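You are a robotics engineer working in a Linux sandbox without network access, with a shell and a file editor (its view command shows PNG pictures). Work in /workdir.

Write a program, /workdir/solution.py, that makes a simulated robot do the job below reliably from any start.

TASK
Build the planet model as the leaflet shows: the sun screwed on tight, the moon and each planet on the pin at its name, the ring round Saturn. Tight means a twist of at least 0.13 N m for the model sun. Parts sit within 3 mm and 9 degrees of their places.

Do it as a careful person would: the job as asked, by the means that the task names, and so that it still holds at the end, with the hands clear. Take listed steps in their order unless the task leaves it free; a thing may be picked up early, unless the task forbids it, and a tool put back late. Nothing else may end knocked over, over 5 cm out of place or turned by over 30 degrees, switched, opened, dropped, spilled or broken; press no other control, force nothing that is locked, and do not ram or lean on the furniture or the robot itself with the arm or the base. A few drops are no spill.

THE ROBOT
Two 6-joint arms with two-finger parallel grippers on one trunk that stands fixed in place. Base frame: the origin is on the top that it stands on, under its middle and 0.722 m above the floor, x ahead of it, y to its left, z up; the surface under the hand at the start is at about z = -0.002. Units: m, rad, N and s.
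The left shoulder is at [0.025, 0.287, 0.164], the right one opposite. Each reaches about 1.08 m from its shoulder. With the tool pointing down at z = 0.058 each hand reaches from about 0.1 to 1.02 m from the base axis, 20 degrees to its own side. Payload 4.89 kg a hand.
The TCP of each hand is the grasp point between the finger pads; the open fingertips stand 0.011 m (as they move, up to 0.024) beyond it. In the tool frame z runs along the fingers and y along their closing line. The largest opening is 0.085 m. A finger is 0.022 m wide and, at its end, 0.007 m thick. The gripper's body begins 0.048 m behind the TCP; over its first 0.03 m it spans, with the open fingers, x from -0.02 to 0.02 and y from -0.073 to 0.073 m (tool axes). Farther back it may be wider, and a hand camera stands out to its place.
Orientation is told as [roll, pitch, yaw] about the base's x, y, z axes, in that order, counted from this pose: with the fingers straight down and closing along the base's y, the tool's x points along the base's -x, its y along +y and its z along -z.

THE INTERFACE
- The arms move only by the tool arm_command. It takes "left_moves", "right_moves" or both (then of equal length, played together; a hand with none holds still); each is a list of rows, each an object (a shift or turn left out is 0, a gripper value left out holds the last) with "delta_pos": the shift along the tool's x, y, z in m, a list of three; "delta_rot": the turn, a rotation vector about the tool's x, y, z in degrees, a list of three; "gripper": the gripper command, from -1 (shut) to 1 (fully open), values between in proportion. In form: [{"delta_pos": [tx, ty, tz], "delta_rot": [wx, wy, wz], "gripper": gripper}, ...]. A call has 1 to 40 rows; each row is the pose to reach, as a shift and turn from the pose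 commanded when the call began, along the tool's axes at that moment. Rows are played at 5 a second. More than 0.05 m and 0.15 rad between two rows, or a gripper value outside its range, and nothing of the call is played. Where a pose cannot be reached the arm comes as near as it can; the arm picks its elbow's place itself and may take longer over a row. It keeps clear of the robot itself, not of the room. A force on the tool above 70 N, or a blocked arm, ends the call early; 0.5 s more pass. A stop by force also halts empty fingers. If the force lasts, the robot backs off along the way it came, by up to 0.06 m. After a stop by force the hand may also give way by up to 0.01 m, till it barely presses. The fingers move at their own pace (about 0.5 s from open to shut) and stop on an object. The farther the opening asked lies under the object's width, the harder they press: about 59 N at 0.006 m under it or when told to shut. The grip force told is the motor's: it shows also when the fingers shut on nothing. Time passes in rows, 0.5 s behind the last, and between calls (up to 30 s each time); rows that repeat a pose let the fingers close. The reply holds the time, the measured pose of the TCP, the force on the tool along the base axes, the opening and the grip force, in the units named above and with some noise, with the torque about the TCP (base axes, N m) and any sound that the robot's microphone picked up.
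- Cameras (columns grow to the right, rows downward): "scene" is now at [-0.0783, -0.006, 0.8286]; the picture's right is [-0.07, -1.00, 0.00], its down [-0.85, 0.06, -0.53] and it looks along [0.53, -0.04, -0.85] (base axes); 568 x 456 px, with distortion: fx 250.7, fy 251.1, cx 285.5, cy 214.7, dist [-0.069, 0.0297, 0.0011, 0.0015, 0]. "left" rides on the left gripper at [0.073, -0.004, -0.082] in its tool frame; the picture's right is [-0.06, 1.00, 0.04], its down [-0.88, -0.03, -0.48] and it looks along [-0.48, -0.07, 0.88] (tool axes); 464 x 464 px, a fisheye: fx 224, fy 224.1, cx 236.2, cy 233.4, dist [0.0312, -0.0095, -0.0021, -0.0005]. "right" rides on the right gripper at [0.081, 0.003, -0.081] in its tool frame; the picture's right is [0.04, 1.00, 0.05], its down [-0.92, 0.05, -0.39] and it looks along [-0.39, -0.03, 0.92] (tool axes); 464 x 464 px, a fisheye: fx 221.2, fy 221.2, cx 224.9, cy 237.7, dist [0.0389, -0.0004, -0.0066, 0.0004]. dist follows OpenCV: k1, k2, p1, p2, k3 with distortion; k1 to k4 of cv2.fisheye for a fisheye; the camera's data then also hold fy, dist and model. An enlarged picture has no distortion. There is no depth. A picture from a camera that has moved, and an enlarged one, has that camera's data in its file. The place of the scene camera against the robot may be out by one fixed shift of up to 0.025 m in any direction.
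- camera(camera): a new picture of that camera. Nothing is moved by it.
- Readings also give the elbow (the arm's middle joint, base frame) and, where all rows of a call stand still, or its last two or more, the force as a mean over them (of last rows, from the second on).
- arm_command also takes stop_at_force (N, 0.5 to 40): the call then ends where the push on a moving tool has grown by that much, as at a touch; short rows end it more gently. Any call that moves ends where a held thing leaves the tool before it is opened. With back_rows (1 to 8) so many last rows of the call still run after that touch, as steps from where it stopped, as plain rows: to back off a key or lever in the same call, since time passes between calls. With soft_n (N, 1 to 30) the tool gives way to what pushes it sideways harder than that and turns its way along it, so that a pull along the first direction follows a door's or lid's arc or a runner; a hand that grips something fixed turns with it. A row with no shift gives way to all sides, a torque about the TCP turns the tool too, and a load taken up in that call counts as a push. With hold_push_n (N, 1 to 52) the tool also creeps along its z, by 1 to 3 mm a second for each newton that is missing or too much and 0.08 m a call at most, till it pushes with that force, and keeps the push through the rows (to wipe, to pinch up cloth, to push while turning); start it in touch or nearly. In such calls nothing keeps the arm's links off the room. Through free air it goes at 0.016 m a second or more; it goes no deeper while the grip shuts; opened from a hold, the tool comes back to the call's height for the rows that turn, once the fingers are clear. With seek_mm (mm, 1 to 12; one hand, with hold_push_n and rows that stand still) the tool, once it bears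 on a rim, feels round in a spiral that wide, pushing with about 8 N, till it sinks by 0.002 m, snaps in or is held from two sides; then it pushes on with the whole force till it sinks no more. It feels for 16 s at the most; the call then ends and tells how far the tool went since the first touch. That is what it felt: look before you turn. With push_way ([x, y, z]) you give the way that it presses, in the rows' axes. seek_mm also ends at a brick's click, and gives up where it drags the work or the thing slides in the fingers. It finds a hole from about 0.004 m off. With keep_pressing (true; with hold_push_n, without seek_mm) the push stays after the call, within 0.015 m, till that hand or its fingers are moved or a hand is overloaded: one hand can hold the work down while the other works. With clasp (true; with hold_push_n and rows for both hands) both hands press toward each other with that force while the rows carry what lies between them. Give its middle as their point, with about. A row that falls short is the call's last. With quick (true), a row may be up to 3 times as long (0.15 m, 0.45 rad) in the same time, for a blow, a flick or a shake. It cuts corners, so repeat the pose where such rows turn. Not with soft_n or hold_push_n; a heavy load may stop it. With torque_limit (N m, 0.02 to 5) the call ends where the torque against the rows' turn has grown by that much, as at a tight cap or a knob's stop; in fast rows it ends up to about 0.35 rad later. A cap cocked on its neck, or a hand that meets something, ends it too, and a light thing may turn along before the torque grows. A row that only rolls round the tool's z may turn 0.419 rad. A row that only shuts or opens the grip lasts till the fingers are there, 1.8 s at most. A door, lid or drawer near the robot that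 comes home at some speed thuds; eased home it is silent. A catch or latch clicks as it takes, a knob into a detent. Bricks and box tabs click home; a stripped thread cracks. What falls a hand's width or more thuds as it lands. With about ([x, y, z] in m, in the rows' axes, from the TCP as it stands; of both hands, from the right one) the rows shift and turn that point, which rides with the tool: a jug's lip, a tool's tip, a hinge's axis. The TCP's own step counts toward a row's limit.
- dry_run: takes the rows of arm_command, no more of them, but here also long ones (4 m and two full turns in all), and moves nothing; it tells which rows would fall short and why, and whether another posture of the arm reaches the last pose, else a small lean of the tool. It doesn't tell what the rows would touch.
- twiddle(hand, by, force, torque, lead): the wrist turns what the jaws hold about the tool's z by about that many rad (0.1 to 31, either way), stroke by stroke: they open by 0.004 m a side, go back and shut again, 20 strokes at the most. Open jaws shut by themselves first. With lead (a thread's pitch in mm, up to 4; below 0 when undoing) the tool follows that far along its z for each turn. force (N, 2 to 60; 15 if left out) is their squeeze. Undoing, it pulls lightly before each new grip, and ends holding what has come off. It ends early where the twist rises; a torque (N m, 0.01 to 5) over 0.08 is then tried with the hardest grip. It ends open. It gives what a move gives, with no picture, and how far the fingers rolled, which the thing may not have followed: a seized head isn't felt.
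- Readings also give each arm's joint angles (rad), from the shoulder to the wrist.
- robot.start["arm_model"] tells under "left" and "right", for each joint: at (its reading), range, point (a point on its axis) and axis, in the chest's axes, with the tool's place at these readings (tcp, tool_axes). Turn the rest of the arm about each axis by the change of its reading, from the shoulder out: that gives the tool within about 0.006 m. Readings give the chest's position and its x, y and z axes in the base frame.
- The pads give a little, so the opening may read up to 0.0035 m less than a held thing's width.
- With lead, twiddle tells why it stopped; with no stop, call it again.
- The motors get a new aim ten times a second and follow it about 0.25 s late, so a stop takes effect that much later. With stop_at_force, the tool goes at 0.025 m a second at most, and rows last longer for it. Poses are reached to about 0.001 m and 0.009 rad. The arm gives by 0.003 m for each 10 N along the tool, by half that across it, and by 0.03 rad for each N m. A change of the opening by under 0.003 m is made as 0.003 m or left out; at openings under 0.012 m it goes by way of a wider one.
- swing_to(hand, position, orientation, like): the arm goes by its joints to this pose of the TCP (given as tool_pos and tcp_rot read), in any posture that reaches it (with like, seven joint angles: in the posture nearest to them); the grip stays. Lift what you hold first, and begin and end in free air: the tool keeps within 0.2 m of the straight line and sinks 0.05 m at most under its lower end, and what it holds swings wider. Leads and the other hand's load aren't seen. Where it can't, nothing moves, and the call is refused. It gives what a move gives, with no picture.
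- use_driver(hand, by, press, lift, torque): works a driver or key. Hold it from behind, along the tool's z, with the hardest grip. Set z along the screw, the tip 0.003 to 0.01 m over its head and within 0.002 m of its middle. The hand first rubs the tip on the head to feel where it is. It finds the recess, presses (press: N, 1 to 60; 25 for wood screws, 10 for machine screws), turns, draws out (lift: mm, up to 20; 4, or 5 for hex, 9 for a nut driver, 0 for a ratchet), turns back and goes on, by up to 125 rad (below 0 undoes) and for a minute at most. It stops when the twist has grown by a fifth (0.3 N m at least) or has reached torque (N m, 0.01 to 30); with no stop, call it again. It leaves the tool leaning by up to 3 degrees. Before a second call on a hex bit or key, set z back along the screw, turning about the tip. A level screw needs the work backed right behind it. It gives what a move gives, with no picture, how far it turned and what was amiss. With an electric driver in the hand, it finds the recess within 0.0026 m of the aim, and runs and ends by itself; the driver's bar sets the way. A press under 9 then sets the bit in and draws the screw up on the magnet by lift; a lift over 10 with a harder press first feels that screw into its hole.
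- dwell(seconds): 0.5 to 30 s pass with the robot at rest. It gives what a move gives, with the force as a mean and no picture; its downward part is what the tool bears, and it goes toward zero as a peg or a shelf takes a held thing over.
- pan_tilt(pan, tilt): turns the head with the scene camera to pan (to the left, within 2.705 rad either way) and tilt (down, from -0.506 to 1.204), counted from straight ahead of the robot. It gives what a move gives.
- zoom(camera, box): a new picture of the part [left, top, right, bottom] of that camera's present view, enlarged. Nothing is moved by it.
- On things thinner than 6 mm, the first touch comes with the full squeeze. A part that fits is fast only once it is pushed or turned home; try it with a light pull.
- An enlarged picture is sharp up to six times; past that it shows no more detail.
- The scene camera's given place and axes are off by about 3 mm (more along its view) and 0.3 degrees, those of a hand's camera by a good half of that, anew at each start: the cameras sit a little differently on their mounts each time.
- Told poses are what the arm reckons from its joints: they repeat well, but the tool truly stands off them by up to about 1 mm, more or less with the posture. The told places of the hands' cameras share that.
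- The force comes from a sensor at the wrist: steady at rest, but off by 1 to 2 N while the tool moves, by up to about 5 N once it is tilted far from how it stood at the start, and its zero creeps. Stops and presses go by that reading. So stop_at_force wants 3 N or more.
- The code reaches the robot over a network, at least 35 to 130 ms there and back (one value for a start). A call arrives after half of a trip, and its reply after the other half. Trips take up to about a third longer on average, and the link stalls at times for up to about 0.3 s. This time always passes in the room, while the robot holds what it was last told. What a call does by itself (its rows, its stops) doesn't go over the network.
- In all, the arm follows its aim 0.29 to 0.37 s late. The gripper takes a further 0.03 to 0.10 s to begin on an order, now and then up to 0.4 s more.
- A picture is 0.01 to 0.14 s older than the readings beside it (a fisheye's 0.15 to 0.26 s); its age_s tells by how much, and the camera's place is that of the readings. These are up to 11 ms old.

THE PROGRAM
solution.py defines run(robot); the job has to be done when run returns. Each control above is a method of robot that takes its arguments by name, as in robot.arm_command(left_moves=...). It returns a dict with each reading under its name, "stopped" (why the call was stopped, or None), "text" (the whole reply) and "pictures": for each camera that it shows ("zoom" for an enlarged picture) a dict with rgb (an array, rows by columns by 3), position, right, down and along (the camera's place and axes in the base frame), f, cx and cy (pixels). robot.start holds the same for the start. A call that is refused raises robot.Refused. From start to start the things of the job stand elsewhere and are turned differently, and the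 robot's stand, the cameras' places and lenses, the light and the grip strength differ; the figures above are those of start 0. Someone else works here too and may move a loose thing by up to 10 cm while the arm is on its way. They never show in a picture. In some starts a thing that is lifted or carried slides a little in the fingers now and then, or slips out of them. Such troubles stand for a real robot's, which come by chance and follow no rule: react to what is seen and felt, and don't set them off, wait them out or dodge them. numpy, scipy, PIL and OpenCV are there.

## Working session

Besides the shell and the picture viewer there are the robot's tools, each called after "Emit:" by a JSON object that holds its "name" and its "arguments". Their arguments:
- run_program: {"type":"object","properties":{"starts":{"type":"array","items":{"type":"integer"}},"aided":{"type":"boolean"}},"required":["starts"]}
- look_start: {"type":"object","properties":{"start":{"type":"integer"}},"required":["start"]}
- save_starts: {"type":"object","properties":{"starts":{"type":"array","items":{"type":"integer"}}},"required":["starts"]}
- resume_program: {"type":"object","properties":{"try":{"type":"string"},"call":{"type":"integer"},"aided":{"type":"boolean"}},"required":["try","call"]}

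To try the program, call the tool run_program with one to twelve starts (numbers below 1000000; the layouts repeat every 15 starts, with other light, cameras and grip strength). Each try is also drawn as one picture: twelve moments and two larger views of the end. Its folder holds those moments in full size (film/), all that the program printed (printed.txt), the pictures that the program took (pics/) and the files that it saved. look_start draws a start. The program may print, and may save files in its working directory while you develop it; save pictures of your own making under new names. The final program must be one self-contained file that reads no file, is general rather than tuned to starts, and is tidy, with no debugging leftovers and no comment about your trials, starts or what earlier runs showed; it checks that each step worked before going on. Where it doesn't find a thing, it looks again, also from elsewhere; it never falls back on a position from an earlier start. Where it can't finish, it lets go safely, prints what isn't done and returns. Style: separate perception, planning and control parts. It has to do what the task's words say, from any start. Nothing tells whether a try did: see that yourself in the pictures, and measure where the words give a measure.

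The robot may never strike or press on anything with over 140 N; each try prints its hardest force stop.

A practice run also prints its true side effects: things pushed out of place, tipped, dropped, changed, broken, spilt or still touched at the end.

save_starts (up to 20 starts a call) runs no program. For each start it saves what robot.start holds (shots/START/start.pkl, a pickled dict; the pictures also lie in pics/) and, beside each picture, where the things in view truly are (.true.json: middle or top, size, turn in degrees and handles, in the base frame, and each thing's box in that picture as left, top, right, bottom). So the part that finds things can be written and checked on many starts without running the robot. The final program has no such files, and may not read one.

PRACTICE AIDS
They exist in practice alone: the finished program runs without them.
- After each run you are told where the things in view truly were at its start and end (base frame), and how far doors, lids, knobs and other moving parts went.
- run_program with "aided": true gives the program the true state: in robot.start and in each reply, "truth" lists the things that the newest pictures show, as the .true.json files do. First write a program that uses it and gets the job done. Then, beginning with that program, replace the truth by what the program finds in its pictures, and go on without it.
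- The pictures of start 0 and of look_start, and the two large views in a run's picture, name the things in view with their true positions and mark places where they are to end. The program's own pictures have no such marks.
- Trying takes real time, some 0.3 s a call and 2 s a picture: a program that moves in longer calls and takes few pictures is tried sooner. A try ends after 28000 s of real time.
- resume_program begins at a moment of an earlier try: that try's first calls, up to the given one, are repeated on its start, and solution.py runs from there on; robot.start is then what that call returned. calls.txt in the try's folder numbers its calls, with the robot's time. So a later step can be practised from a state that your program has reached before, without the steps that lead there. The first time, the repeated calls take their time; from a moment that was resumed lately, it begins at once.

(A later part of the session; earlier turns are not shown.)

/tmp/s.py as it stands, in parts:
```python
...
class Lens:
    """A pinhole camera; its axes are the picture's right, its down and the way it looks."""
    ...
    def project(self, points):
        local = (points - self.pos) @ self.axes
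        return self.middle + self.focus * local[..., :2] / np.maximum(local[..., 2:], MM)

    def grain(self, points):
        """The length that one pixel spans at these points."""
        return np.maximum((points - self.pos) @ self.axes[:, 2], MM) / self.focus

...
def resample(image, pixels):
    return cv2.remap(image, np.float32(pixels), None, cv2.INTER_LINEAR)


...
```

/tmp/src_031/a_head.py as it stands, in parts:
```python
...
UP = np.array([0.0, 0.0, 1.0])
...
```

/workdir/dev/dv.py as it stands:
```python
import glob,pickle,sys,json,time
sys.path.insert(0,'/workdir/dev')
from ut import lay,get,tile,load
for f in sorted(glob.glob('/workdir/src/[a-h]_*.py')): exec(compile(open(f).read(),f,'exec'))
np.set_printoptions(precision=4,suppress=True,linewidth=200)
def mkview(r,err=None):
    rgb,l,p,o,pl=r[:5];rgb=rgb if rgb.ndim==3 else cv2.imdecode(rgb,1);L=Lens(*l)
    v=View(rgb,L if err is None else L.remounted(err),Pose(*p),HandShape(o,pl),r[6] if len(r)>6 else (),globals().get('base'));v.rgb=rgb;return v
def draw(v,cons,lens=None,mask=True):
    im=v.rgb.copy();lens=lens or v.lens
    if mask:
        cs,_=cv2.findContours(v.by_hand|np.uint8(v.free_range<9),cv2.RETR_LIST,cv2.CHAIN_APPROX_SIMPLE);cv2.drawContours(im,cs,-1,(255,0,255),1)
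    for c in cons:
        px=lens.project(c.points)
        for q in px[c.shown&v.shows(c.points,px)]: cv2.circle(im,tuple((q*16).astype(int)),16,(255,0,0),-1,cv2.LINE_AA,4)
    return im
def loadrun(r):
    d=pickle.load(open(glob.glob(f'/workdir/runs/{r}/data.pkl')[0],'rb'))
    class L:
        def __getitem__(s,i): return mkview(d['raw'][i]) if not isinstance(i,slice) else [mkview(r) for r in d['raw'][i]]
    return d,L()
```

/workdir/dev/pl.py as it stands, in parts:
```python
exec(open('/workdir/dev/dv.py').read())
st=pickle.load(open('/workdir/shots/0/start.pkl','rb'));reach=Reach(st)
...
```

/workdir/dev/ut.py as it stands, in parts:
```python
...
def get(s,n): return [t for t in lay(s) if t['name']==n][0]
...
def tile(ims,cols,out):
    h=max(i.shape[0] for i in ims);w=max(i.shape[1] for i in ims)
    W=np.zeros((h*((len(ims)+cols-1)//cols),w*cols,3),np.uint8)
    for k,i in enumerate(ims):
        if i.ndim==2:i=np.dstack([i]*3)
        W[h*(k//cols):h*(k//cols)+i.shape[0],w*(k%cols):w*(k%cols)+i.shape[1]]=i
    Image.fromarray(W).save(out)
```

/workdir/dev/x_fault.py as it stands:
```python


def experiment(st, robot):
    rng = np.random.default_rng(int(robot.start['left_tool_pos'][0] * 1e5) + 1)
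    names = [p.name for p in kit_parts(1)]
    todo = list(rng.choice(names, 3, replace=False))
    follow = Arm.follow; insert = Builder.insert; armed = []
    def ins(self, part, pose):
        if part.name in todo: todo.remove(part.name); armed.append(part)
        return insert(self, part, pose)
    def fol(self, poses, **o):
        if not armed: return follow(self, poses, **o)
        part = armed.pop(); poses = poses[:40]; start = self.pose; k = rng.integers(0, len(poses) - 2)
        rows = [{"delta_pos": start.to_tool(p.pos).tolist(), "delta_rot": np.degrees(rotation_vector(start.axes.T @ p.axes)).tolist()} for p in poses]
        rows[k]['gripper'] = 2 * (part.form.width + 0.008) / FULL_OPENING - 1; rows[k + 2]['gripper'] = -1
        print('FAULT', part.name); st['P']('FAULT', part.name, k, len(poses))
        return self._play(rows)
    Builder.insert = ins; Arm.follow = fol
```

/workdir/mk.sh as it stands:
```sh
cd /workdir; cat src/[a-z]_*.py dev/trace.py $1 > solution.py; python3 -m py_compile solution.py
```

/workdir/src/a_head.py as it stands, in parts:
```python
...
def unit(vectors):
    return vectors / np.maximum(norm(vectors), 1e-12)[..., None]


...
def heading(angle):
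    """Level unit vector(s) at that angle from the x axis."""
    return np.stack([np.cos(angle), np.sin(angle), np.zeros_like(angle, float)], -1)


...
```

View /tmp/t.png

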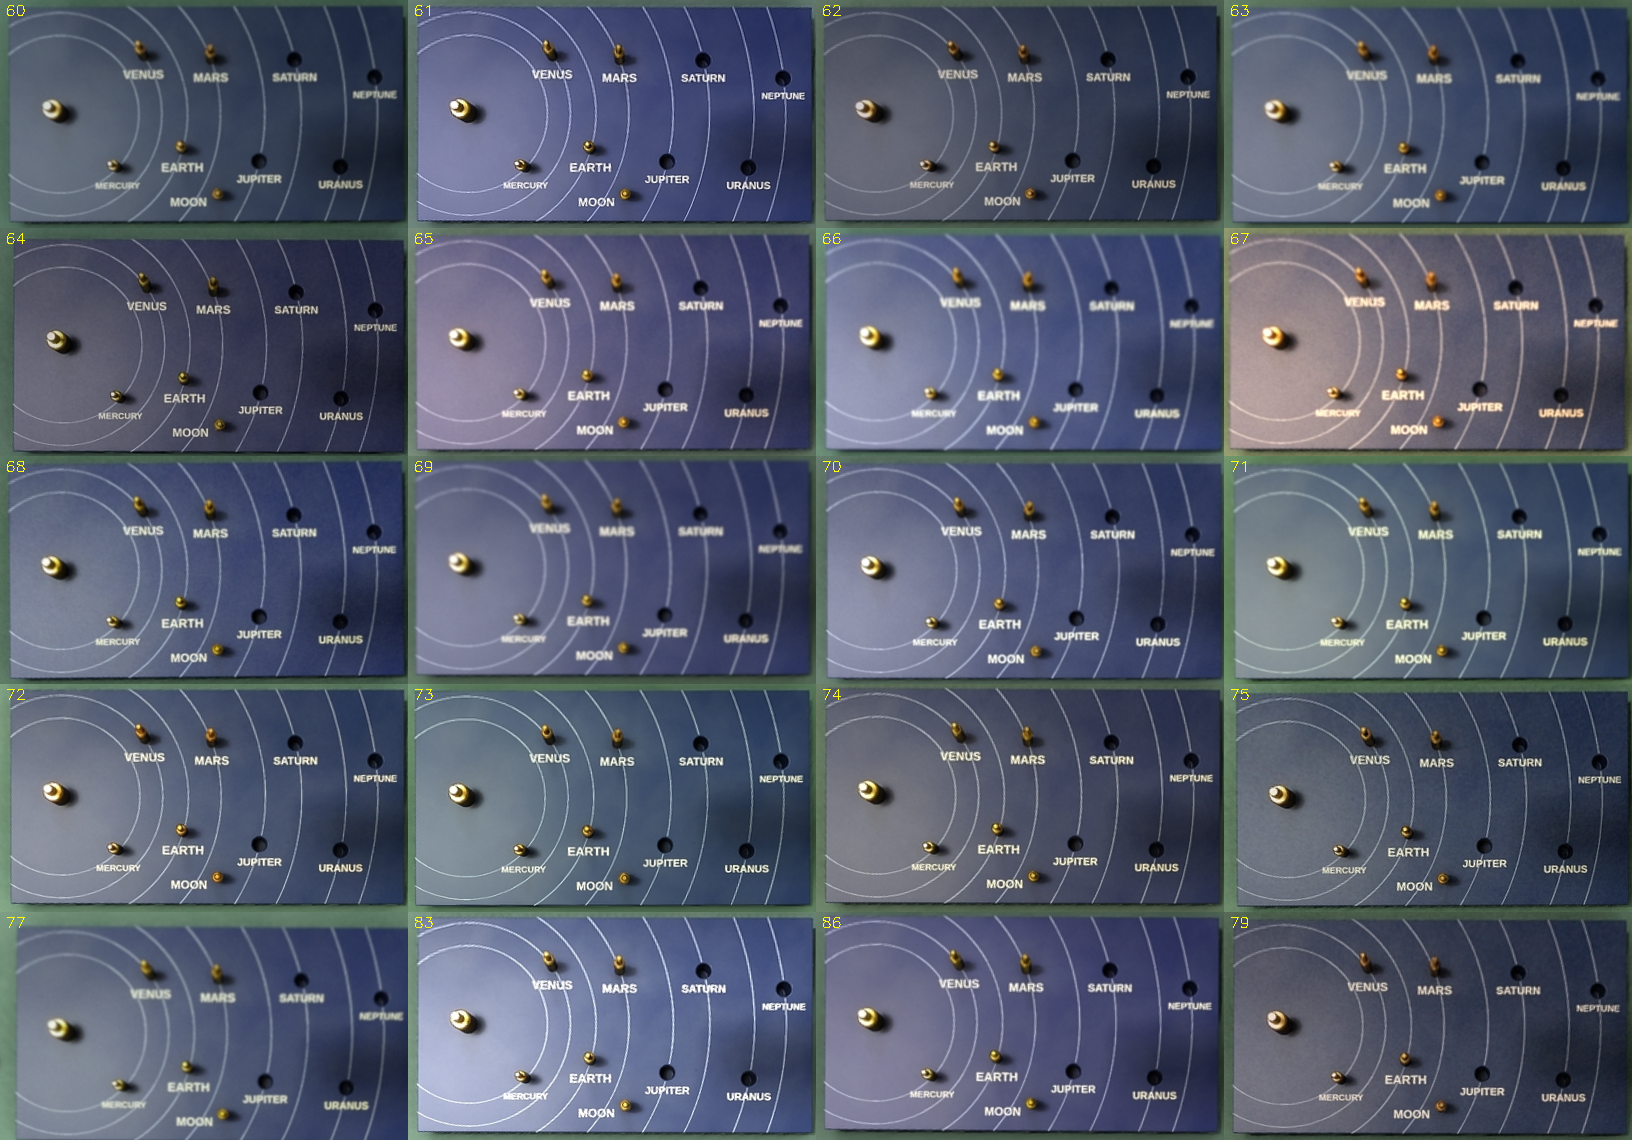

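```bash
cd /workdir; cat > /tmp/a.py <<'E'
exec(open('/workdir/dev/dv.py').read())
ims=[]
R=[f'024_start{s}' for s in (61,62,63,64,66)]+[f'028_start{s}' for s in (67,68,69,71,74)]+[f'034_start{s}' for s in (83,86)]
for r in R:
    d,V=loadrun(r);t=get(int(r[9:])%15,'leaflet');c=np.array(t['centre']);a=heading(np.radians(t['yaw']));n=np.cross(a,UP);n*=np.sign(n[0])
    up=unit(UP*0.265-n*0.11)
    X,Y=np.meshgrid(np.linspace(-.22,.22,520),np.linspace(.15,-.15,330))
    P=c+0.035*n+X[...,None]*a+Y[...,None]*up
    def score(i):
        L=Lens(*d['raw'][i][1]);q=P[::30,::30];px=L.project(q)
        return ((px>0)&(px<464)).all(-1).mean()**3*(unit(L.pos-c)@np.cross(a,up))/L.grain(c)
    v=V[max(range(len(d['raw'])),key=lambda i:abs(score(i)))]
    im=resample(v.rgb,v.lens.project(P));cv2.putText(im,r[9:],(5,15),0,.5,(255,0,0));ims.append(im)
tile(ims,3,'/tmp/t.png')
E
python3 /tmp/a.py; grep -n -i -B2 -A6 leaflet dev/e1.py | head -40
```

```text
4-    r=b.move('right',[0.55,-0.5,0.35],down(0));print(time.time()-t0,r['text'],list(r['pictures']),list(r));b.show('right')
5-    a=np.radians(133);u=np.array([np.cos(a),np.sin(a),0]);v=np.array([-u[1],u[0],0]);c=np.array([0.435,-0.13,0])
6:    L=np.array(thing(tr,'leaflet')[0]['centre'])
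7-    yaw=a+np.pi/2-2*np.pi
8-    P=L-0.22*v;P[2]=0.2
9-    r=b.move('left',P,down(yaw,-0.75));b.show('left',P)
10-    b.call('camera',camera='left')
11-    b.zoom('left',L,0.2)
12-    for du in(-0.13,0,0.13):
```

View /tmp/t.png

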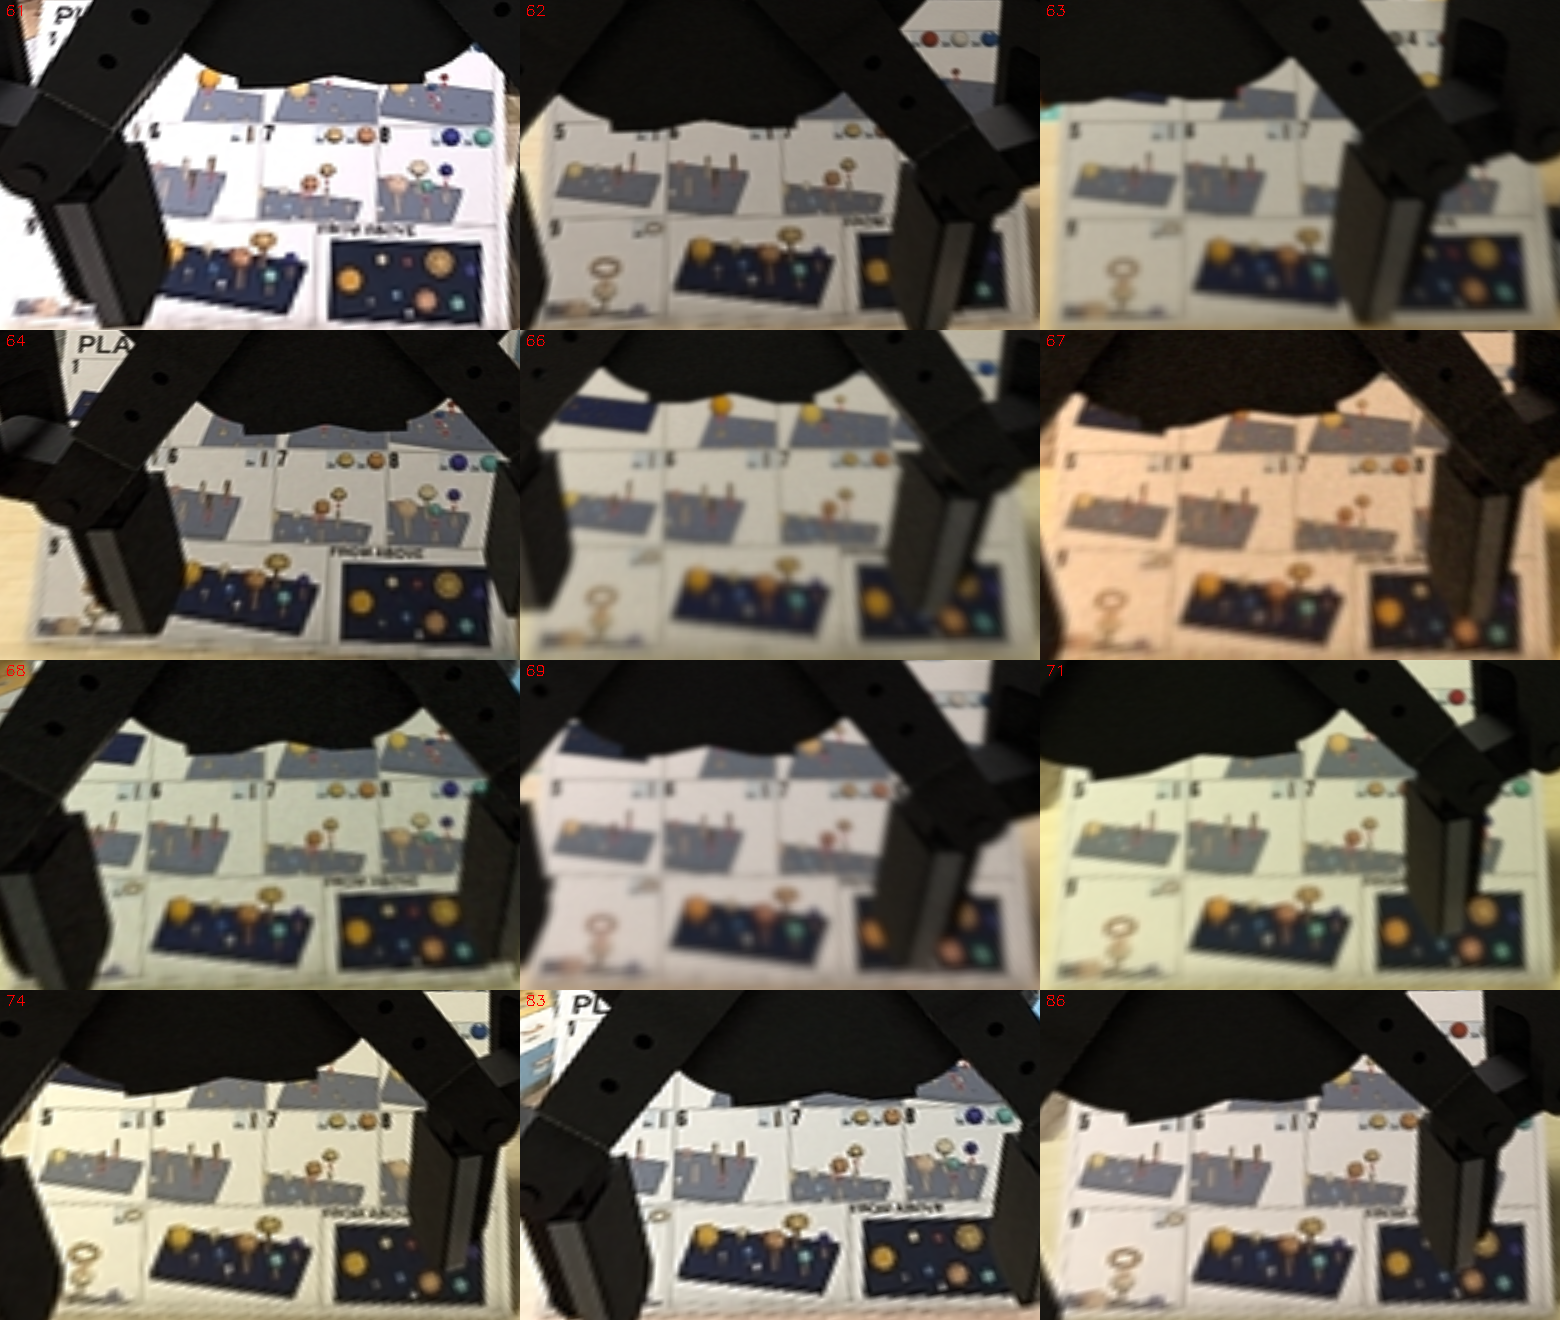

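```bash
cd /workdir; sh mk.sh dev/x_fault.py
```

```text
(no output)
```

Emit:
{"name": "run_program", "arguments": {"starts": [86,87,91,100], "aided": true}}

```text
start 86: the program ran to its end; ended at 1276 s after 654 calls; force stops 0; side effects: none; picture: runs/035_start86/film.png
truly, at the start (base frame, m): model mercury middle [0.256, 0.133, 0.017], turned -8.0 degrees; model venus middle [0.712, -0.282, 0.02], turned -67.0 degrees; model earth middle [0.373, 0.095, 0.021], turned -13.0 degrees; model moon middle [0.641, -0.202, 0.015], turned -179.0 degrees; model mars middle [0.63, -0.281, 0.018], turned -129.0 degrees; long rod middle [0.55, -0.303, 0.044], turned 35.0 degrees; model jupiter middle [0.675, -0.24, 0.03], turned -86.0 degrees; long rod middle [0.232, 0.049, 0.044], turned -39.0 degrees; model saturn middle [0.335, 0.136, 0.026], turned -115.0 degrees; planet ring middle [0.314, 0.071, 0.012], turned -32.0 degrees; short rod middle [0.581, -0.338, 0.032], turned 118.0 degrees; model uranus middle [0.295, 0.181, 0.023], turned 110.0 degrees; short rod middle [0.263, 0.015, 0.032], turned 133.0 degrees; model neptune middle [0.596, -0.243, 0.022], turned 45.0 degrees; model sun middle [0.64, -0.349, 0.026], turned -17.0 degrees; leaflet middle [0.225, -0.286, 0.127], turned 119.0 degrees
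truly, at the end (base frame, m): model mercury middle [0.526, -0.131, 0.046], turned -1.0 degrees; model venus middle [0.448, -0.174, 0.049], turned -67.0 degrees; model earth middle [0.482, -0.103, 0.05], turned -64.0 degrees; model moon middle [0.491, -0.059, 0.044], turned 53.0 degrees; model mars middle [0.415, -0.133, 0.047], turned 17.0 degrees; long rod middle [0.372, -0.085, 0.046], turned 35.0 degrees; model jupiter middle [0.45, -0.052, 0.097], turned -86.0 degrees; long rod middle [0.45, -0.052, 0.046], turned -17.0 degrees; model saturn middle [0.372, -0.085, 0.093], turned -114.0 degrees; planet ring middle [0.372, -0.085, 0.093], turned -32.0 degrees; short rod middle [0.341, -0.029, 0.034], turned 120.0 degrees; model uranus middle [0.411, -0.002, 0.065], turned 103.0 degrees; short rod middle [0.411, -0.002, 0.034], turned 133.0 degrees; model neptune middle [0.341, -0.029, 0.065], turned -80.0 degrees; model sun middle [0.525, -0.192, 0.062], turned 163.0 degrees; planet model base middle [0.449, -0.108, 0.024], turned 132.0 degrees
FAULT moon
Trouble: moon is not between the fingers.
FAULT Mars
Trouble: Mars is not between the fingers.
FAULT Neptune
Trouble: Neptune is not between the fingers.
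The planet model is built.

start 87: the program ran to its end; ended at 2349 s after 1130 calls; force stops 0; side effects: none; picture: runs/035_start87/film.png
truly, at the start (base frame, m): model mercury middle [0.255, 0.111, 0.016], turned 15.0 degrees; model venus middle [0.689, -0.361, 0.019], turned -27.0 degrees; model earth middle [0.299, 0.156, 0.02], turned -119.0 degrees; model moon middle [0.623, -0.272, 0.014], turned -83.0 degrees; model mars middle [0.604, -0.352, 0.017], turned 151.0 degrees; long rod middle [0.222, 0.026, 0.044], turned 36.0 degrees; model jupiter middle [0.337, 0.106, 0.029], turned 127.0 degrees; long rod middle [0.251, -0.013, 0.044], turned -47.0 degrees; model saturn middle [0.655, -0.315, 0.025], turned 127.0 degrees; planet ring middle [0.308, 0.04, 0.01], turned -63.0 degrees; short rod middle [0.519, -0.368, 0.031], turned 108.0 degrees; model uranus middle [0.572, -0.31, 0.022], turned -62.0 degrees; short rod middle [0.548, -0.407, 0.031], turned -167.0 degrees; model neptune middle [0.372, 0.06, 0.021], turned 137.0 degrees; model sun middle [0.605, -0.434, 0.025], turned -17.0 degrees; leaflet middle [0.214, -0.3, 0.125], turned 124.0 degrees
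truly, at the end (base frame, m): model mercury middle [0.512, -0.189, 0.046], turned 74.0 degrees; model earth middle [0.469, -0.155, 0.05], turned 32.0 degrees; model moon middle [0.481, -0.111, 0.044], turned -82.0 degrees; model mars middle [0.397, -0.18, 0.047], turned 145.0 degrees; long rod middle [0.44, -0.1, 0.046], turned 52.0 degrees; model jupiter middle [0.44, -0.1, 0.1], turned 127.0 degrees; long rod middle [0.356, -0.126, 0.046], turned -46.0 degrees; model saturn middle [0.356, -0.126, 0.095], turned 126.0 degrees; planet ring middle [0.356, -0.126, 0.095], turned -65.0 degrees; short rod middle [0.33, -0.065, 0.033], turned 110.0 degrees; model uranus middle [0.404, -0.045, 0.066], turned -62.0 degrees; short rod middle [0.404, -0.045, 0.033], turned -167.0 degrees; model neptune middle [0.33, -0.065, 0.066], turned 99.0 degrees; model sun middle [0.504, -0.252, 0.062], turned 123.0 degrees; planet model base middle [0.434, -0.157, 0.023], turned 127.0 degrees; green work board middle [0.451, -0.141, 0.004], turned 127.0 degrees
FAULT Venus
Trouble: Venus is not between the fingers.
Trouble: Venus is not between the fingers.
Trouble: the hand cannot get at Venus.
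Trouble: Venus is nowhere to be seen.
FAULT Earth
Trouble: Earth is not between the fingers.
FAULT the ring
Trouble: the ring is not between the fingers.
Trouble: Venus is nowhere to be seen.
Not mounted: Venus.

start 91: the program ran to its end; ended at 10813 s after 4389 calls; force stops 1, the hardest at 2115 N; side effects: sky jupiter on the floor; picture: runs/035_start91/film.png
truly, at the start (base frame, m): model mercury middle [0.23, 0.123, 0.014], turned 36.0 degrees; model venus middle [0.629, -0.311, 0.017], turned 70.0 degrees; model earth middle [0.354, 0.083, 0.018], turned 11.0 degrees; model moon middle [0.64, -0.228, 0.013], turned 151.0 degrees; model mars middle [0.716, -0.311, 0.016], turned -155.0 degrees; long rod middle [0.206, 0.034, 0.043], turned 139.0 degrees; model jupiter middle [0.314, 0.126, 0.028], turned 136.0 degrees; long rod middle [0.239, -0.002, 0.043], turned 108.0 degrees; model saturn middle [0.676, -0.268, 0.024], turned -99.0 degrees; planet ring middle [0.291, 0.056, 0.009], turned -61.0 degrees; short rod middle [0.545, -0.335, 0.03], turned 112.0 degrees; model uranus middle [0.593, -0.271, 0.02], turned -33.0 degrees; short rod middle [0.578, -0.371, 0.03], turned -91.0 degrees; model neptune middle [0.271, 0.173, 0.02], turned 41.0 degrees; model sun middle [0.661, -0.381, 0.024], turned 56.0 degrees; leaflet middle [0.29, -0.386, 0.123], turned 133.0 degrees
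truly, at the end (base frame, m): model mercury middle [0.201, 0.003, 0.008], turned -85.0 degrees; model venus middle [0.447, -0.227, 0.048], turned 66.0 degrees; model earth middle [0.477, -0.15, 0.049], turned -176.0 degrees; model moon middle [0.481, -0.104, 0.043], turned -172.0 degrees; model mars middle [0.788, -0.418, 0.001], turned -43.0 degrees; model jupiter middle [1.05, 0.339, -0.707], turned -52.0 degrees; long rod middle [0.359, -0.141, 0.045], turned 78.0 degrees; model saturn middle [0.214, -0.04, 0.033], turned -113.0 degrees; planet ring middle [0.281, -0.048, 0.001], turned -89.0 degrees; short rod middle [0.392, -0.051, 0.032], turned 114.0 degrees; model uranus middle [0.227, -0.012, 0.014], turned 166.0 degrees; short rod middle [0.321, -0.085, 0.032], turned -37.0 degrees; model neptune middle [0.086, 0.262, 0.004], turned 52.0 degrees; model sun middle [0.529, -0.24, 0.062], turned -131.0 degrees; planet model base middle [0.442, -0.158, 0.022], turned 137.0 degrees; green work board middle [0.445, -0.161, 0.003], turned 135.0 degrees
 Mars.
Trouble: the hand cannot get at Mars.
Trouble: the hand cannot get at Mars.
Trouble: the hand cannot get at Mars.
Trouble: the rod of Jupiter is not between the fingers.
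Trouble: the arm did not get to its goal (None).
Trouble: the arm did not get to its goal (None).
Trouble: the arm did not get to its goal (None).
Trouble: the arm did not get to its goal (None).
Trouble: the arm did not get to its goal (None).
Trouble: the arm did not get to its goal (None).
Trouble: the arm did not get to its goal (None).
Trouble: the arm did not get to its goal (None).
Trouble: the rod of Saturn is not where it was.
Trouble: the rod of Uranus is not where it was.
FAULT the rod of Uranus
Trouble: the rod of Uranus is not between the fingers.
Trouble: the rod of Neptune is not where it was.
Trouble: Saturn is not where it was.
Trouble: Saturn is nowhere to be seen.
Trouble: Uranus is not where it was.
Trouble: the hand met something on its way to Uranus.
Trouble: the hand met something on its way to Uranus.
Trouble: the hand met something on its way to Uranus.
Trouble: Uranus is not where it was.
Trouble: the hand cannot get at Uranus.
Trouble: the hand cannot get at Uranus.
Trouble: the hand cannot get at Uranus.
Trouble: Neptune is not where it was.
Trouble: Neptune is nowhere to be seen.
Trouble: the hand cannot get at Mercury.
Trouble: the hand cannot get at Mercury.
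Trouble: the hand cannot get at Mercury.
Trouble: the hand cannot get at Mercury.
Trouble: Mercury is nowhere to be seen.
Trouble: the hand cannot get at Mars.
Trouble: the hand cannot get at Mars.
Trouble: the hand cannot get at Mars.
Trouble: the hand cannot get at Mars.
Trouble: the hand cannot get at Mars.
Trouble: the hand cannot get at Mars.
Trouble: the hand cannot get at Mars.
Trouble: the hand cannot get at Mars.
Trouble: the hand cannot get at Mars.
Trouble: the arm did not get to its goal (None).
Trouble: the arm did not get to its goal (None).
Trouble: the arm did not get to its goal (None).
Trouble: the arm did not get to its goal (None).
Trouble: the arm did not get to its goal (None).
Trouble: the arm did not get to its goal (None).
Trouble: the arm did not get to its goal (None).
Trouble: the arm did not get to its goal (None).
Trouble: the arm did not get to its goal (None).
Trouble: Saturn is nowhere to be seen.
Trouble: Uranus is nowhere to be seen.
Trouble: Neptune is nowhere to be seen.
Not mounted: Mercury, Mars, the rod of Jupiter, Jupiter, Saturn, Uranus, Neptune, the ring.

start 100: the program ran to its end; ended at 1617 s after 807 calls; force stops 0; side effects: none; picture: runs/035_start100/film.png
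truly, at the start (base frame, m): model mercury middle [0.142, 0.175, 0.023], turned -157.0 degrees; model venus middle [0.585, -0.21, 0.027], turned 15.0 degrees; model earth middle [0.269, 0.149, 0.028], turned -159.0 degrees; model moon middle [0.586, -0.127, 0.022], turned 134.0 degrees; model mars middle [0.67, -0.2, 0.025], turned 85.0 degrees; long rod middle [0.504, -0.243, 0.052], turned 41.0 degrees; model jupiter middle [0.225, 0.188, 0.037], turned 139.0 degrees; long rod middle [0.541, -0.275, 0.052], turned 68.0 degrees; model saturn middle [0.626, -0.162, 0.033], turned 139.0 degrees; planet ring middle [0.209, 0.118, 0.018], turned 148.0 degrees; short rod middle [0.165, 0.052, 0.039], turned 31.0 degrees; model uranus middle [0.177, 0.23, 0.029], turned 1.0 degrees; short rod middle [0.128, 0.084, 0.039], turned 60.0 degrees; model neptune middle [0.544, -0.174, 0.029], turned 36.0 degrees; model sun middle [0.594, -0.297, 0.033], turned 3.0 degrees; planet model base middle [0.373, -0.051, 0.031], turned 139.0 degrees
truly, at the end (base frame, m): model mercury middle [0.457, -0.067, 0.054], turned -172.0 degrees; model venus middle [0.381, -0.121, 0.057], turned 37.0 degrees; model earth middle [0.408, -0.043, 0.058], turned 156.0 degrees; model moon middle [0.411, 0.004, 0.052], turned 95.0 degrees; model mars middle [0.342, -0.083, 0.055], turned 85.0 degrees; long rod middle [0.368, 0.005, 0.054], turned 40.0 degrees; model jupiter middle [0.368, 0.005, 0.108], turned 141.0 degrees; long rod middle [0.291, -0.038, 0.054], turned 44.0 degrees; model saturn middle [0.291, -0.038, 0.104], turned 139.0 degrees; planet ring middle [0.291, -0.038, 0.104], turned 149.0 degrees; short rod middle [0.321, 0.053, 0.041], turned 31.0 degrees; model uranus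 middle [0.321, 0.053, 0.074], turned 1.0 degrees; short rod middle [0.251, 0.017, 0.041], turned 60.0 degrees; model neptune middle [0.251, 0.016, 0.074], turned -113.0 degrees; model sun middle [0.463, -0.131, 0.07], turned -50.0 degrees; planet model base middle [0.374, -0.052, 0.031], turned 139.0 degrees
FAULT sun
Trouble: sun is not between the fingers.
FAULT the rod of Saturn
Trouble: the rod of Saturn is not between the fingers.
FAULT Neptune
Trouble: Neptune is not between the fingers.
The planet model is built.
```

```bash
cd /workdir; head -14 runs/035_start91/printed.txt; grep -n "stopped" runs/035_start91/log.txt | grep -v "FORCE\|torque" | head -5 | cut -c1-330; grep -n "FAULT\|^ \{0,2\}TROUBLE\|> advance\|out of reach" runs/035_start91/log.txt | head -20 | cut -c1-200
```

```text
FAULT Mercury
Trouble: Mercury is not between the fingers.
Trouble: Mercury is not between the fingers.
Trouble: the hand cannot get at Mercury.
Trouble: the hand cannot get at Mercury.
Trouble: the hand cannot get at Mercury.
Trouble: the hand cannot get at Mercury.
Trouble: the hand cannot get at Mercury.
Trouble: the hand cannot get at Mercury.
Trouble: the hand cannot get at Mercury.
Trouble: Venus is not where it was.
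Trouble: Venus is not where it was.
Trouble: Earth is not where it was.
Trouble: moon is not where it was.
346:    #273 610.8 arm_c 1 [306.0, 105.9, 95.5] F [0.5, 0.1, 0.4] w 45.1 T 0.01 stops so far: 1, the hardest at 2115 N stopped in row 1 (left hand): the force on the tool passed its limit at 2115 N (the readings are from after the stop); the commanded pose is now the measured one
56:> advance sun
184:> advance Mercury
198:    FAULT Mercury 4 25
201:  TROUBLE Mercury is not between the fingers
217:> advance Mercury
364:  TROUBLE Mercury is not between the fingers
414:> advance Mercury
526:  TROUBLE the hand cannot get at Mercury
542:> advance Mercury
571:  TROUBLE the hand cannot get at Mercury
587:> advance Mercury
627:  TROUBLE the hand cannot get at Mercury
643:> advance Mercury
672:  TROUBLE the hand cannot get at Mercury
688:> advance Mercury
717:  TROUBLE the hand cannot get at Mercury
733:> advance Mercury
762:  TROUBLE the hand cannot get at Mercury
778:> advance Mercury
818:  TROUBLE the hand cannot get at Mercury
```

View /workdir/runs/035_start91/film.png

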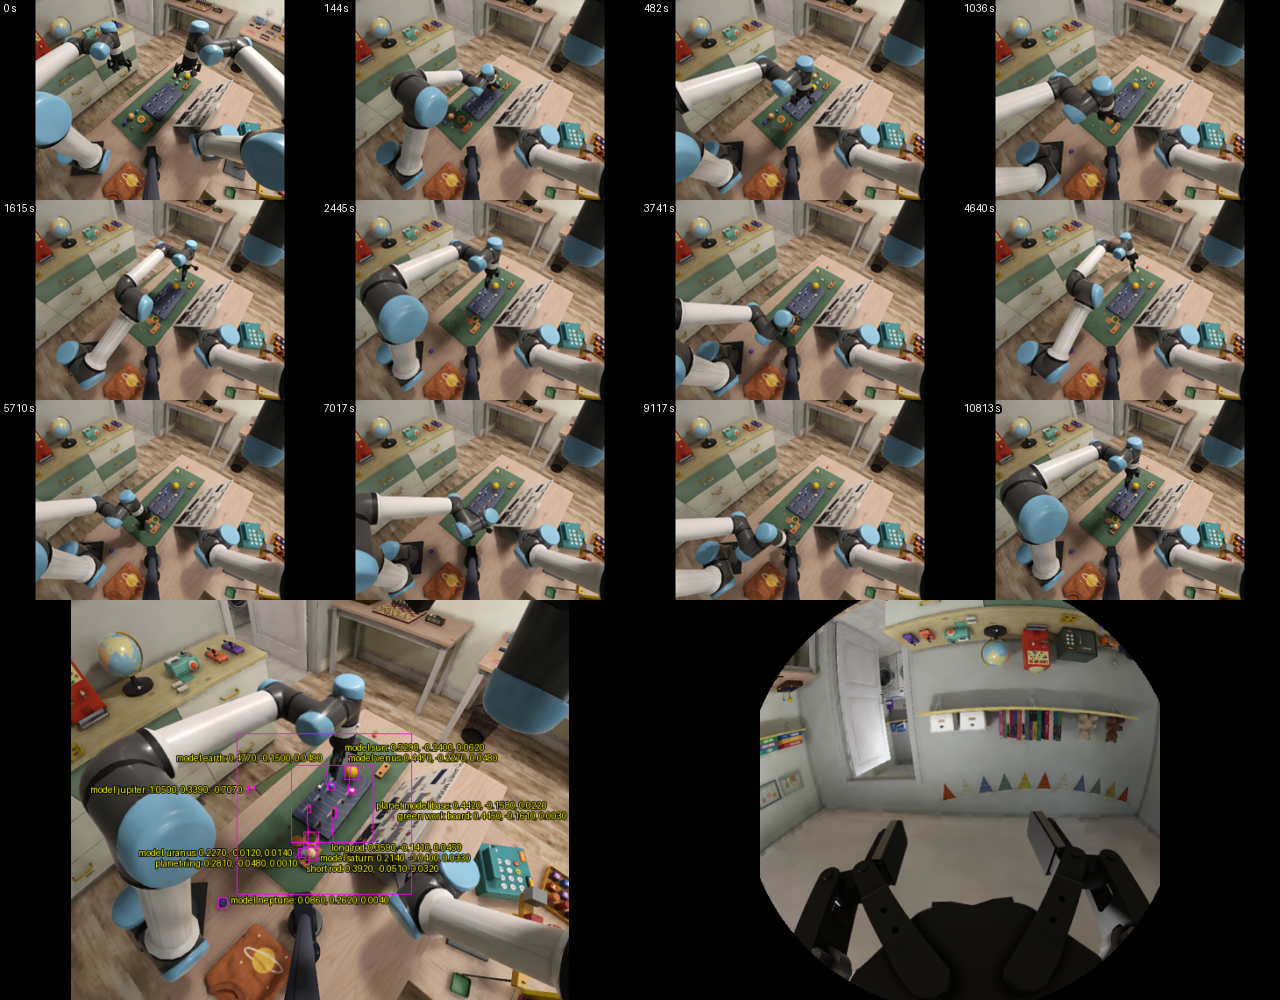

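```bash
cd /workdir; sed -n '198,201p;322,366p' runs/035_start91/log.txt | grep -v "find_racked" | cut -c1-200; sed -n '268,276p' runs/035_start91/calls.txt
```

```text
    FAULT Mercury 4 25
    #143 335.6 arm_c 25 [517.5, -152.9, 108.4] F [-0.1, -0.5, 0.2] w 0.0 T 0.03
    TROUBLE Mercury is not between the fingers
  TROUBLE Mercury is not between the fingers
    = find_fallen (v52,v53,v54) Mercury .. -> Seen([230.2, 123.1, 13.8],[0.0, 0.0, 1.0],0.86) (0.4s)
    = find_near (v52,v53,v54) Mercury 0.004 0.004 -> None (0.0s)
    = find_near (v52,v53,v54) Mercury 0.004 0.004 -> None (0.0s)
    > examine Mercury Seen([230.3, 123.1, 14.0],[0.0, 0.0, 1.0],0.86)
      #255 576.4 arm_c 15 [208.7, 126.7, 100.7] F [-0.4, -0.2, 0.2] w 84.7 T 0.02
      #256 577.4 dwell [208.7, 126.7, 100.8] F [-0.3, -0.2, 0.3] w 84.7 T 0.02
      #258 582.2 arm_c 20 [227.2, 101.3, 77.2] F [-0.2, -0.4, 0.6] w 84.7 T -0.01
      #259 583.3 dwell [227.2, 101.3, 77.3] F [0.1, -0.3, 0.7] w 84.7 T 0.0
      #261 592.2 arm_c 40 [249.1, 116.3, 123.6] F [-0.1, -0.8, 0.2] w 84.7 T -0.03
      #262 594.0 arm_c 6 [251.6, 117.4, 101.1] F [0.1, -0.5, 0.1] w 84.7 T 0.01
      #263 595.1 dwell [251.5, 117.4, 100.9] F [0.1, 0.0, 0.0] w 84.7 T 0.05
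      #265 599.9 arm_c 20 [235.1, 144.6, 76.8] F [0.8, -0.1, 0.6] w 84.7 T -0.01
      #266 601.0 dwell [235.0, 144.6, 76.7] F [0.8, 0.4, 0.4] w 84.7 T -0.01
      = find_lie (v55,v56,v57,v58) Mercury -> Seen([230.4, 123.4, 14.0],[0.0, 0.0, 1.0],0.87) (0.2s)
    < examine True
  > grip Mercury
    = grasp  Mercury -> Pose([230.4, 123.4, 28.4],-0.79,0) (0.0s)
    #268 604.6 arm_c 13 [230.5, 123.6, 78.0] F [0.0, -0.1, 0.1] w 84.7 T 0.02
    #269 605.9 arm_c 1 [230.5, 123.6, 77.9] F [0.1, 0.1, 0.1] w 29.3 T 0.03
    > sight_part Mercury
      #270 607.0 dwell [230.5, 123.6, 77.9] F [-0.3, -0.1, 0.6] w 29.3 T 0.03
      = find_near (v59) Mercury 0.008 0 -> Seen([230.6, 123.3, 14.0],[0.0, 0.0, 1.0],0.92) (0.1s)
    < sight_part [0.2, -0.2, 0.0]
    #272 610.0 arm_c 11 stop=7.0 [230.5, 123.7, 29.1] F [-0.1, -0.6, 0.5] w 29.3 T 0.04
    #273 610.8 arm_c 1 [306.0, 105.9, 95.5] F [0.5, 0.1, 0.4] w 45.1 T 0.01 stops so far: 1, the hardest at 2115 N stopped in row 1 (left hand): the force on the tool passed its limit at 2115 N (the r
       TRUTH model mercury [0.214, 0.007, 0.008] tilt 82 yaw -69.0 [-0.005, 0.021]
       TRUTH model venus [0.633, -0.353, 0.018] tilt 28 yaw 61.0 [0.001, 0.036]
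       TRUTH model earth [0.372, 0.037, 0.012] tilt 162 yaw -178.0 [-0.005, 0.029]
       TRUTH model moon [0.635, -0.269, 0.013] tilt 0 yaw 126.0 [0.006, 0.02]
       TRUTH model mars [0.781, -0.422, 0.002] tilt 167 yaw -39.0 [-0.011, 0.015]
       TRUTH long rod [0.152, 0.009, 0.006] tilt 92 yaw 0.0 [-0.003, 0.015]
       TRUTH model jupiter [0.371, 0.104, 0.022] tilt 95 yaw 83.0 [-0.006, 0.05]
       TRUTH long rod [0.261, -0.037, 0.009] tilt 90 yaw -156.0 [0.003, 0.015]
       TRUTH model saturn [0.748, -0.32, 0.018] tilt 135 yaw -151.0 [-0.016, 0.052]
       TRUTH planet ring [0.282, -0.048, 0.001] tilt 0 yaw -89.0 [-0.001, 0.003]
       TRUTH short rod [0.546, -0.382, 0.03] tilt 8 yaw 161.0 [0.002, 0.059]
       TRUTH model uranus [0.628, -0.324, 0.014] tilt 152 yaw 174.0 [-0.007, 0.035]
       TRUTH short rod [0.584, -0.415, 0.03] tilt 12 yaw -42.0 [0.001, 0.06]
       TRUTH model neptune [0.151, 0.247, 0.005] tilt 95 yaw 11.0 [-0.016, 0.026]
       TRUTH model sun [0.528, -0.239, 0.062] tilt 0 yaw -131.0 [0.037, 0.087]
       TRUTH planet model base [0.441, -0.157, 0.022] tilt 0 yaw 137.0 [-0.001, 0.045]
    TROUBLE Mercury is not between the fingers
  TROUBLE Mercury is not between the fingers
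> free_hand Mercury
  #274 611.9 dwell [305.7, 105.8, 94.9] F [-0.5, 0.3, -0.5] w 42.5 T 0.01 stops so far: 1, the hardest at 2115 N
268 604.6 s arm_command
269 605.9 s arm_command
270 607.0 s dwell
271 607.0 s zoom
272 610.0 s arm_command
273 610.8 s arm_command
274 611.9 s dwell
275 613.4 s arm_command
276 618.1 s arm_command
```

```bash
cd /workdir; sed -n '184,197p' runs/035_start91/log.txt | cut -c1-170; grep -n "TRUTH" runs/035_start91/log.txt | awk -F: '$1>184 && $1<346' | cut -c1-140; cat > /tmp/a.py <<'E'
exec(open('/workdir/dev/dv.py').read())
d,V=loadrun('035_start91')
for i in (11,19,52,55,59,60,61):
    print(i,[(t['name'],t['centre'],t.get('tilt'),t.get('yaw'),t.get('foot_top_z')) for t in d['raw'][i][5] if 'merc' in t['name'] or 'board' in t['name']])
tile([V[i].rgb for i in (19,55,56,57,58,59)],3,'/tmp/t.png')
E
python3 /tmp/a.py; ls runs/035_start91/pics | wc -l;  ls runs/035_start91/pics | sed -n 1,8p
```

```text
> advance Mercury
  > grip Mercury
    = grasp  Mercury -> Pose([230.3, 123.2, 28.3],-0.79,0) (0.2s)
    #136 321.7 arm_c 21 [228.9, 122.6, 80.1] F [-0.2, -0.6, 0.4] w 64.0 T 0.02
    #137 323.0 arm_c 1 [228.7, 122.5, 80.1] F [-0.3, -0.4, 0.2] w 28.8 T 0.02
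    > sight_part Mercury
      #138 324.0 dwell [228.7, 122.5, 80.1] F [-0.2, -0.6, 0.3] w 28.8 T 0.02
      = find_near (v19) Mercury 0.008 0 -> Seen([230.6, 123.2, 13.9],[0.0, 0.0, 1.0],0.92) (0.1s)
    < sight_part [0.3, 0.1, 0.0]
    #140 327.2 arm_c 11 stop=7.0 [230.9, 123.1, 28.5] F [-0.1, 0.1, 0.1] w 28.8 T 0.02
    #141 328.2 arm_c 1 [230.8, 123.1, 28.6] F [0.0, 0.1, 0.1] w 17.2 T 0.02
       HELD model mercury [-0.2, 0.1, 14.6] 0
  #142 329.9 arm_c 5 [230.9, 122.9, 46.6] F [-0.3, 0.2, -0.3] w 17.2 T 0.0
  > insert Mercury Pose([517.3, -153.1, 58.9],-1.57,0)
304:         TRUTH leaflet [0.289, -0.386, 0.123] tilt 0 yaw 133.0 [-0.01, 0.256]
312:         TRUTH leaflet [0.289, -0.387, 0.123] tilt 0 yaw 133.0 [-0.01, 0.256]
11 [('model mercury', [0.23, 0.123, 0.014], 0, 36.0, [0.006, 0.023])]
19 [('model mercury', [0.23, 0.123, 0.014], 0, 36.0, [0.006, 0.023]), ('green work board', [0.453, -0.112, 0.003], 0, 133.0, [-0.01, 0.015])]
52 [('model mercury', [0.23, 0.123, 0.014], 0, 23.0, [0.006, 0.023]), ('green work board', [0.453, -0.112, 0.003], 0, 133.0, [-0.01, 0.015])]
55 [('model mercury', [0.23, 0.123, 0.014], 0, 23.0, [0.006, 0.023])]
59 [('model mercury', [0.23, 0.123, 0.014], 0, 23.0, [0.006, 0.023]), ('green work board', [0.453, -0.112, 0.003], 0, 133.0, [-0.01, 0.015])]
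60 [('model mercury', [0.201, 0.003, 0.008], 180, -85.0, [-0.001, 0.016])]
61 [('model mercury', [0.201, 0.003, 0.008], 180, -85.0, [-0.001, 0.016])]
2502
000_left.json
000_left.png
000_right.json
000_right.png
000_scene.json
000_scene.png
001_left.json
001_left.png
```

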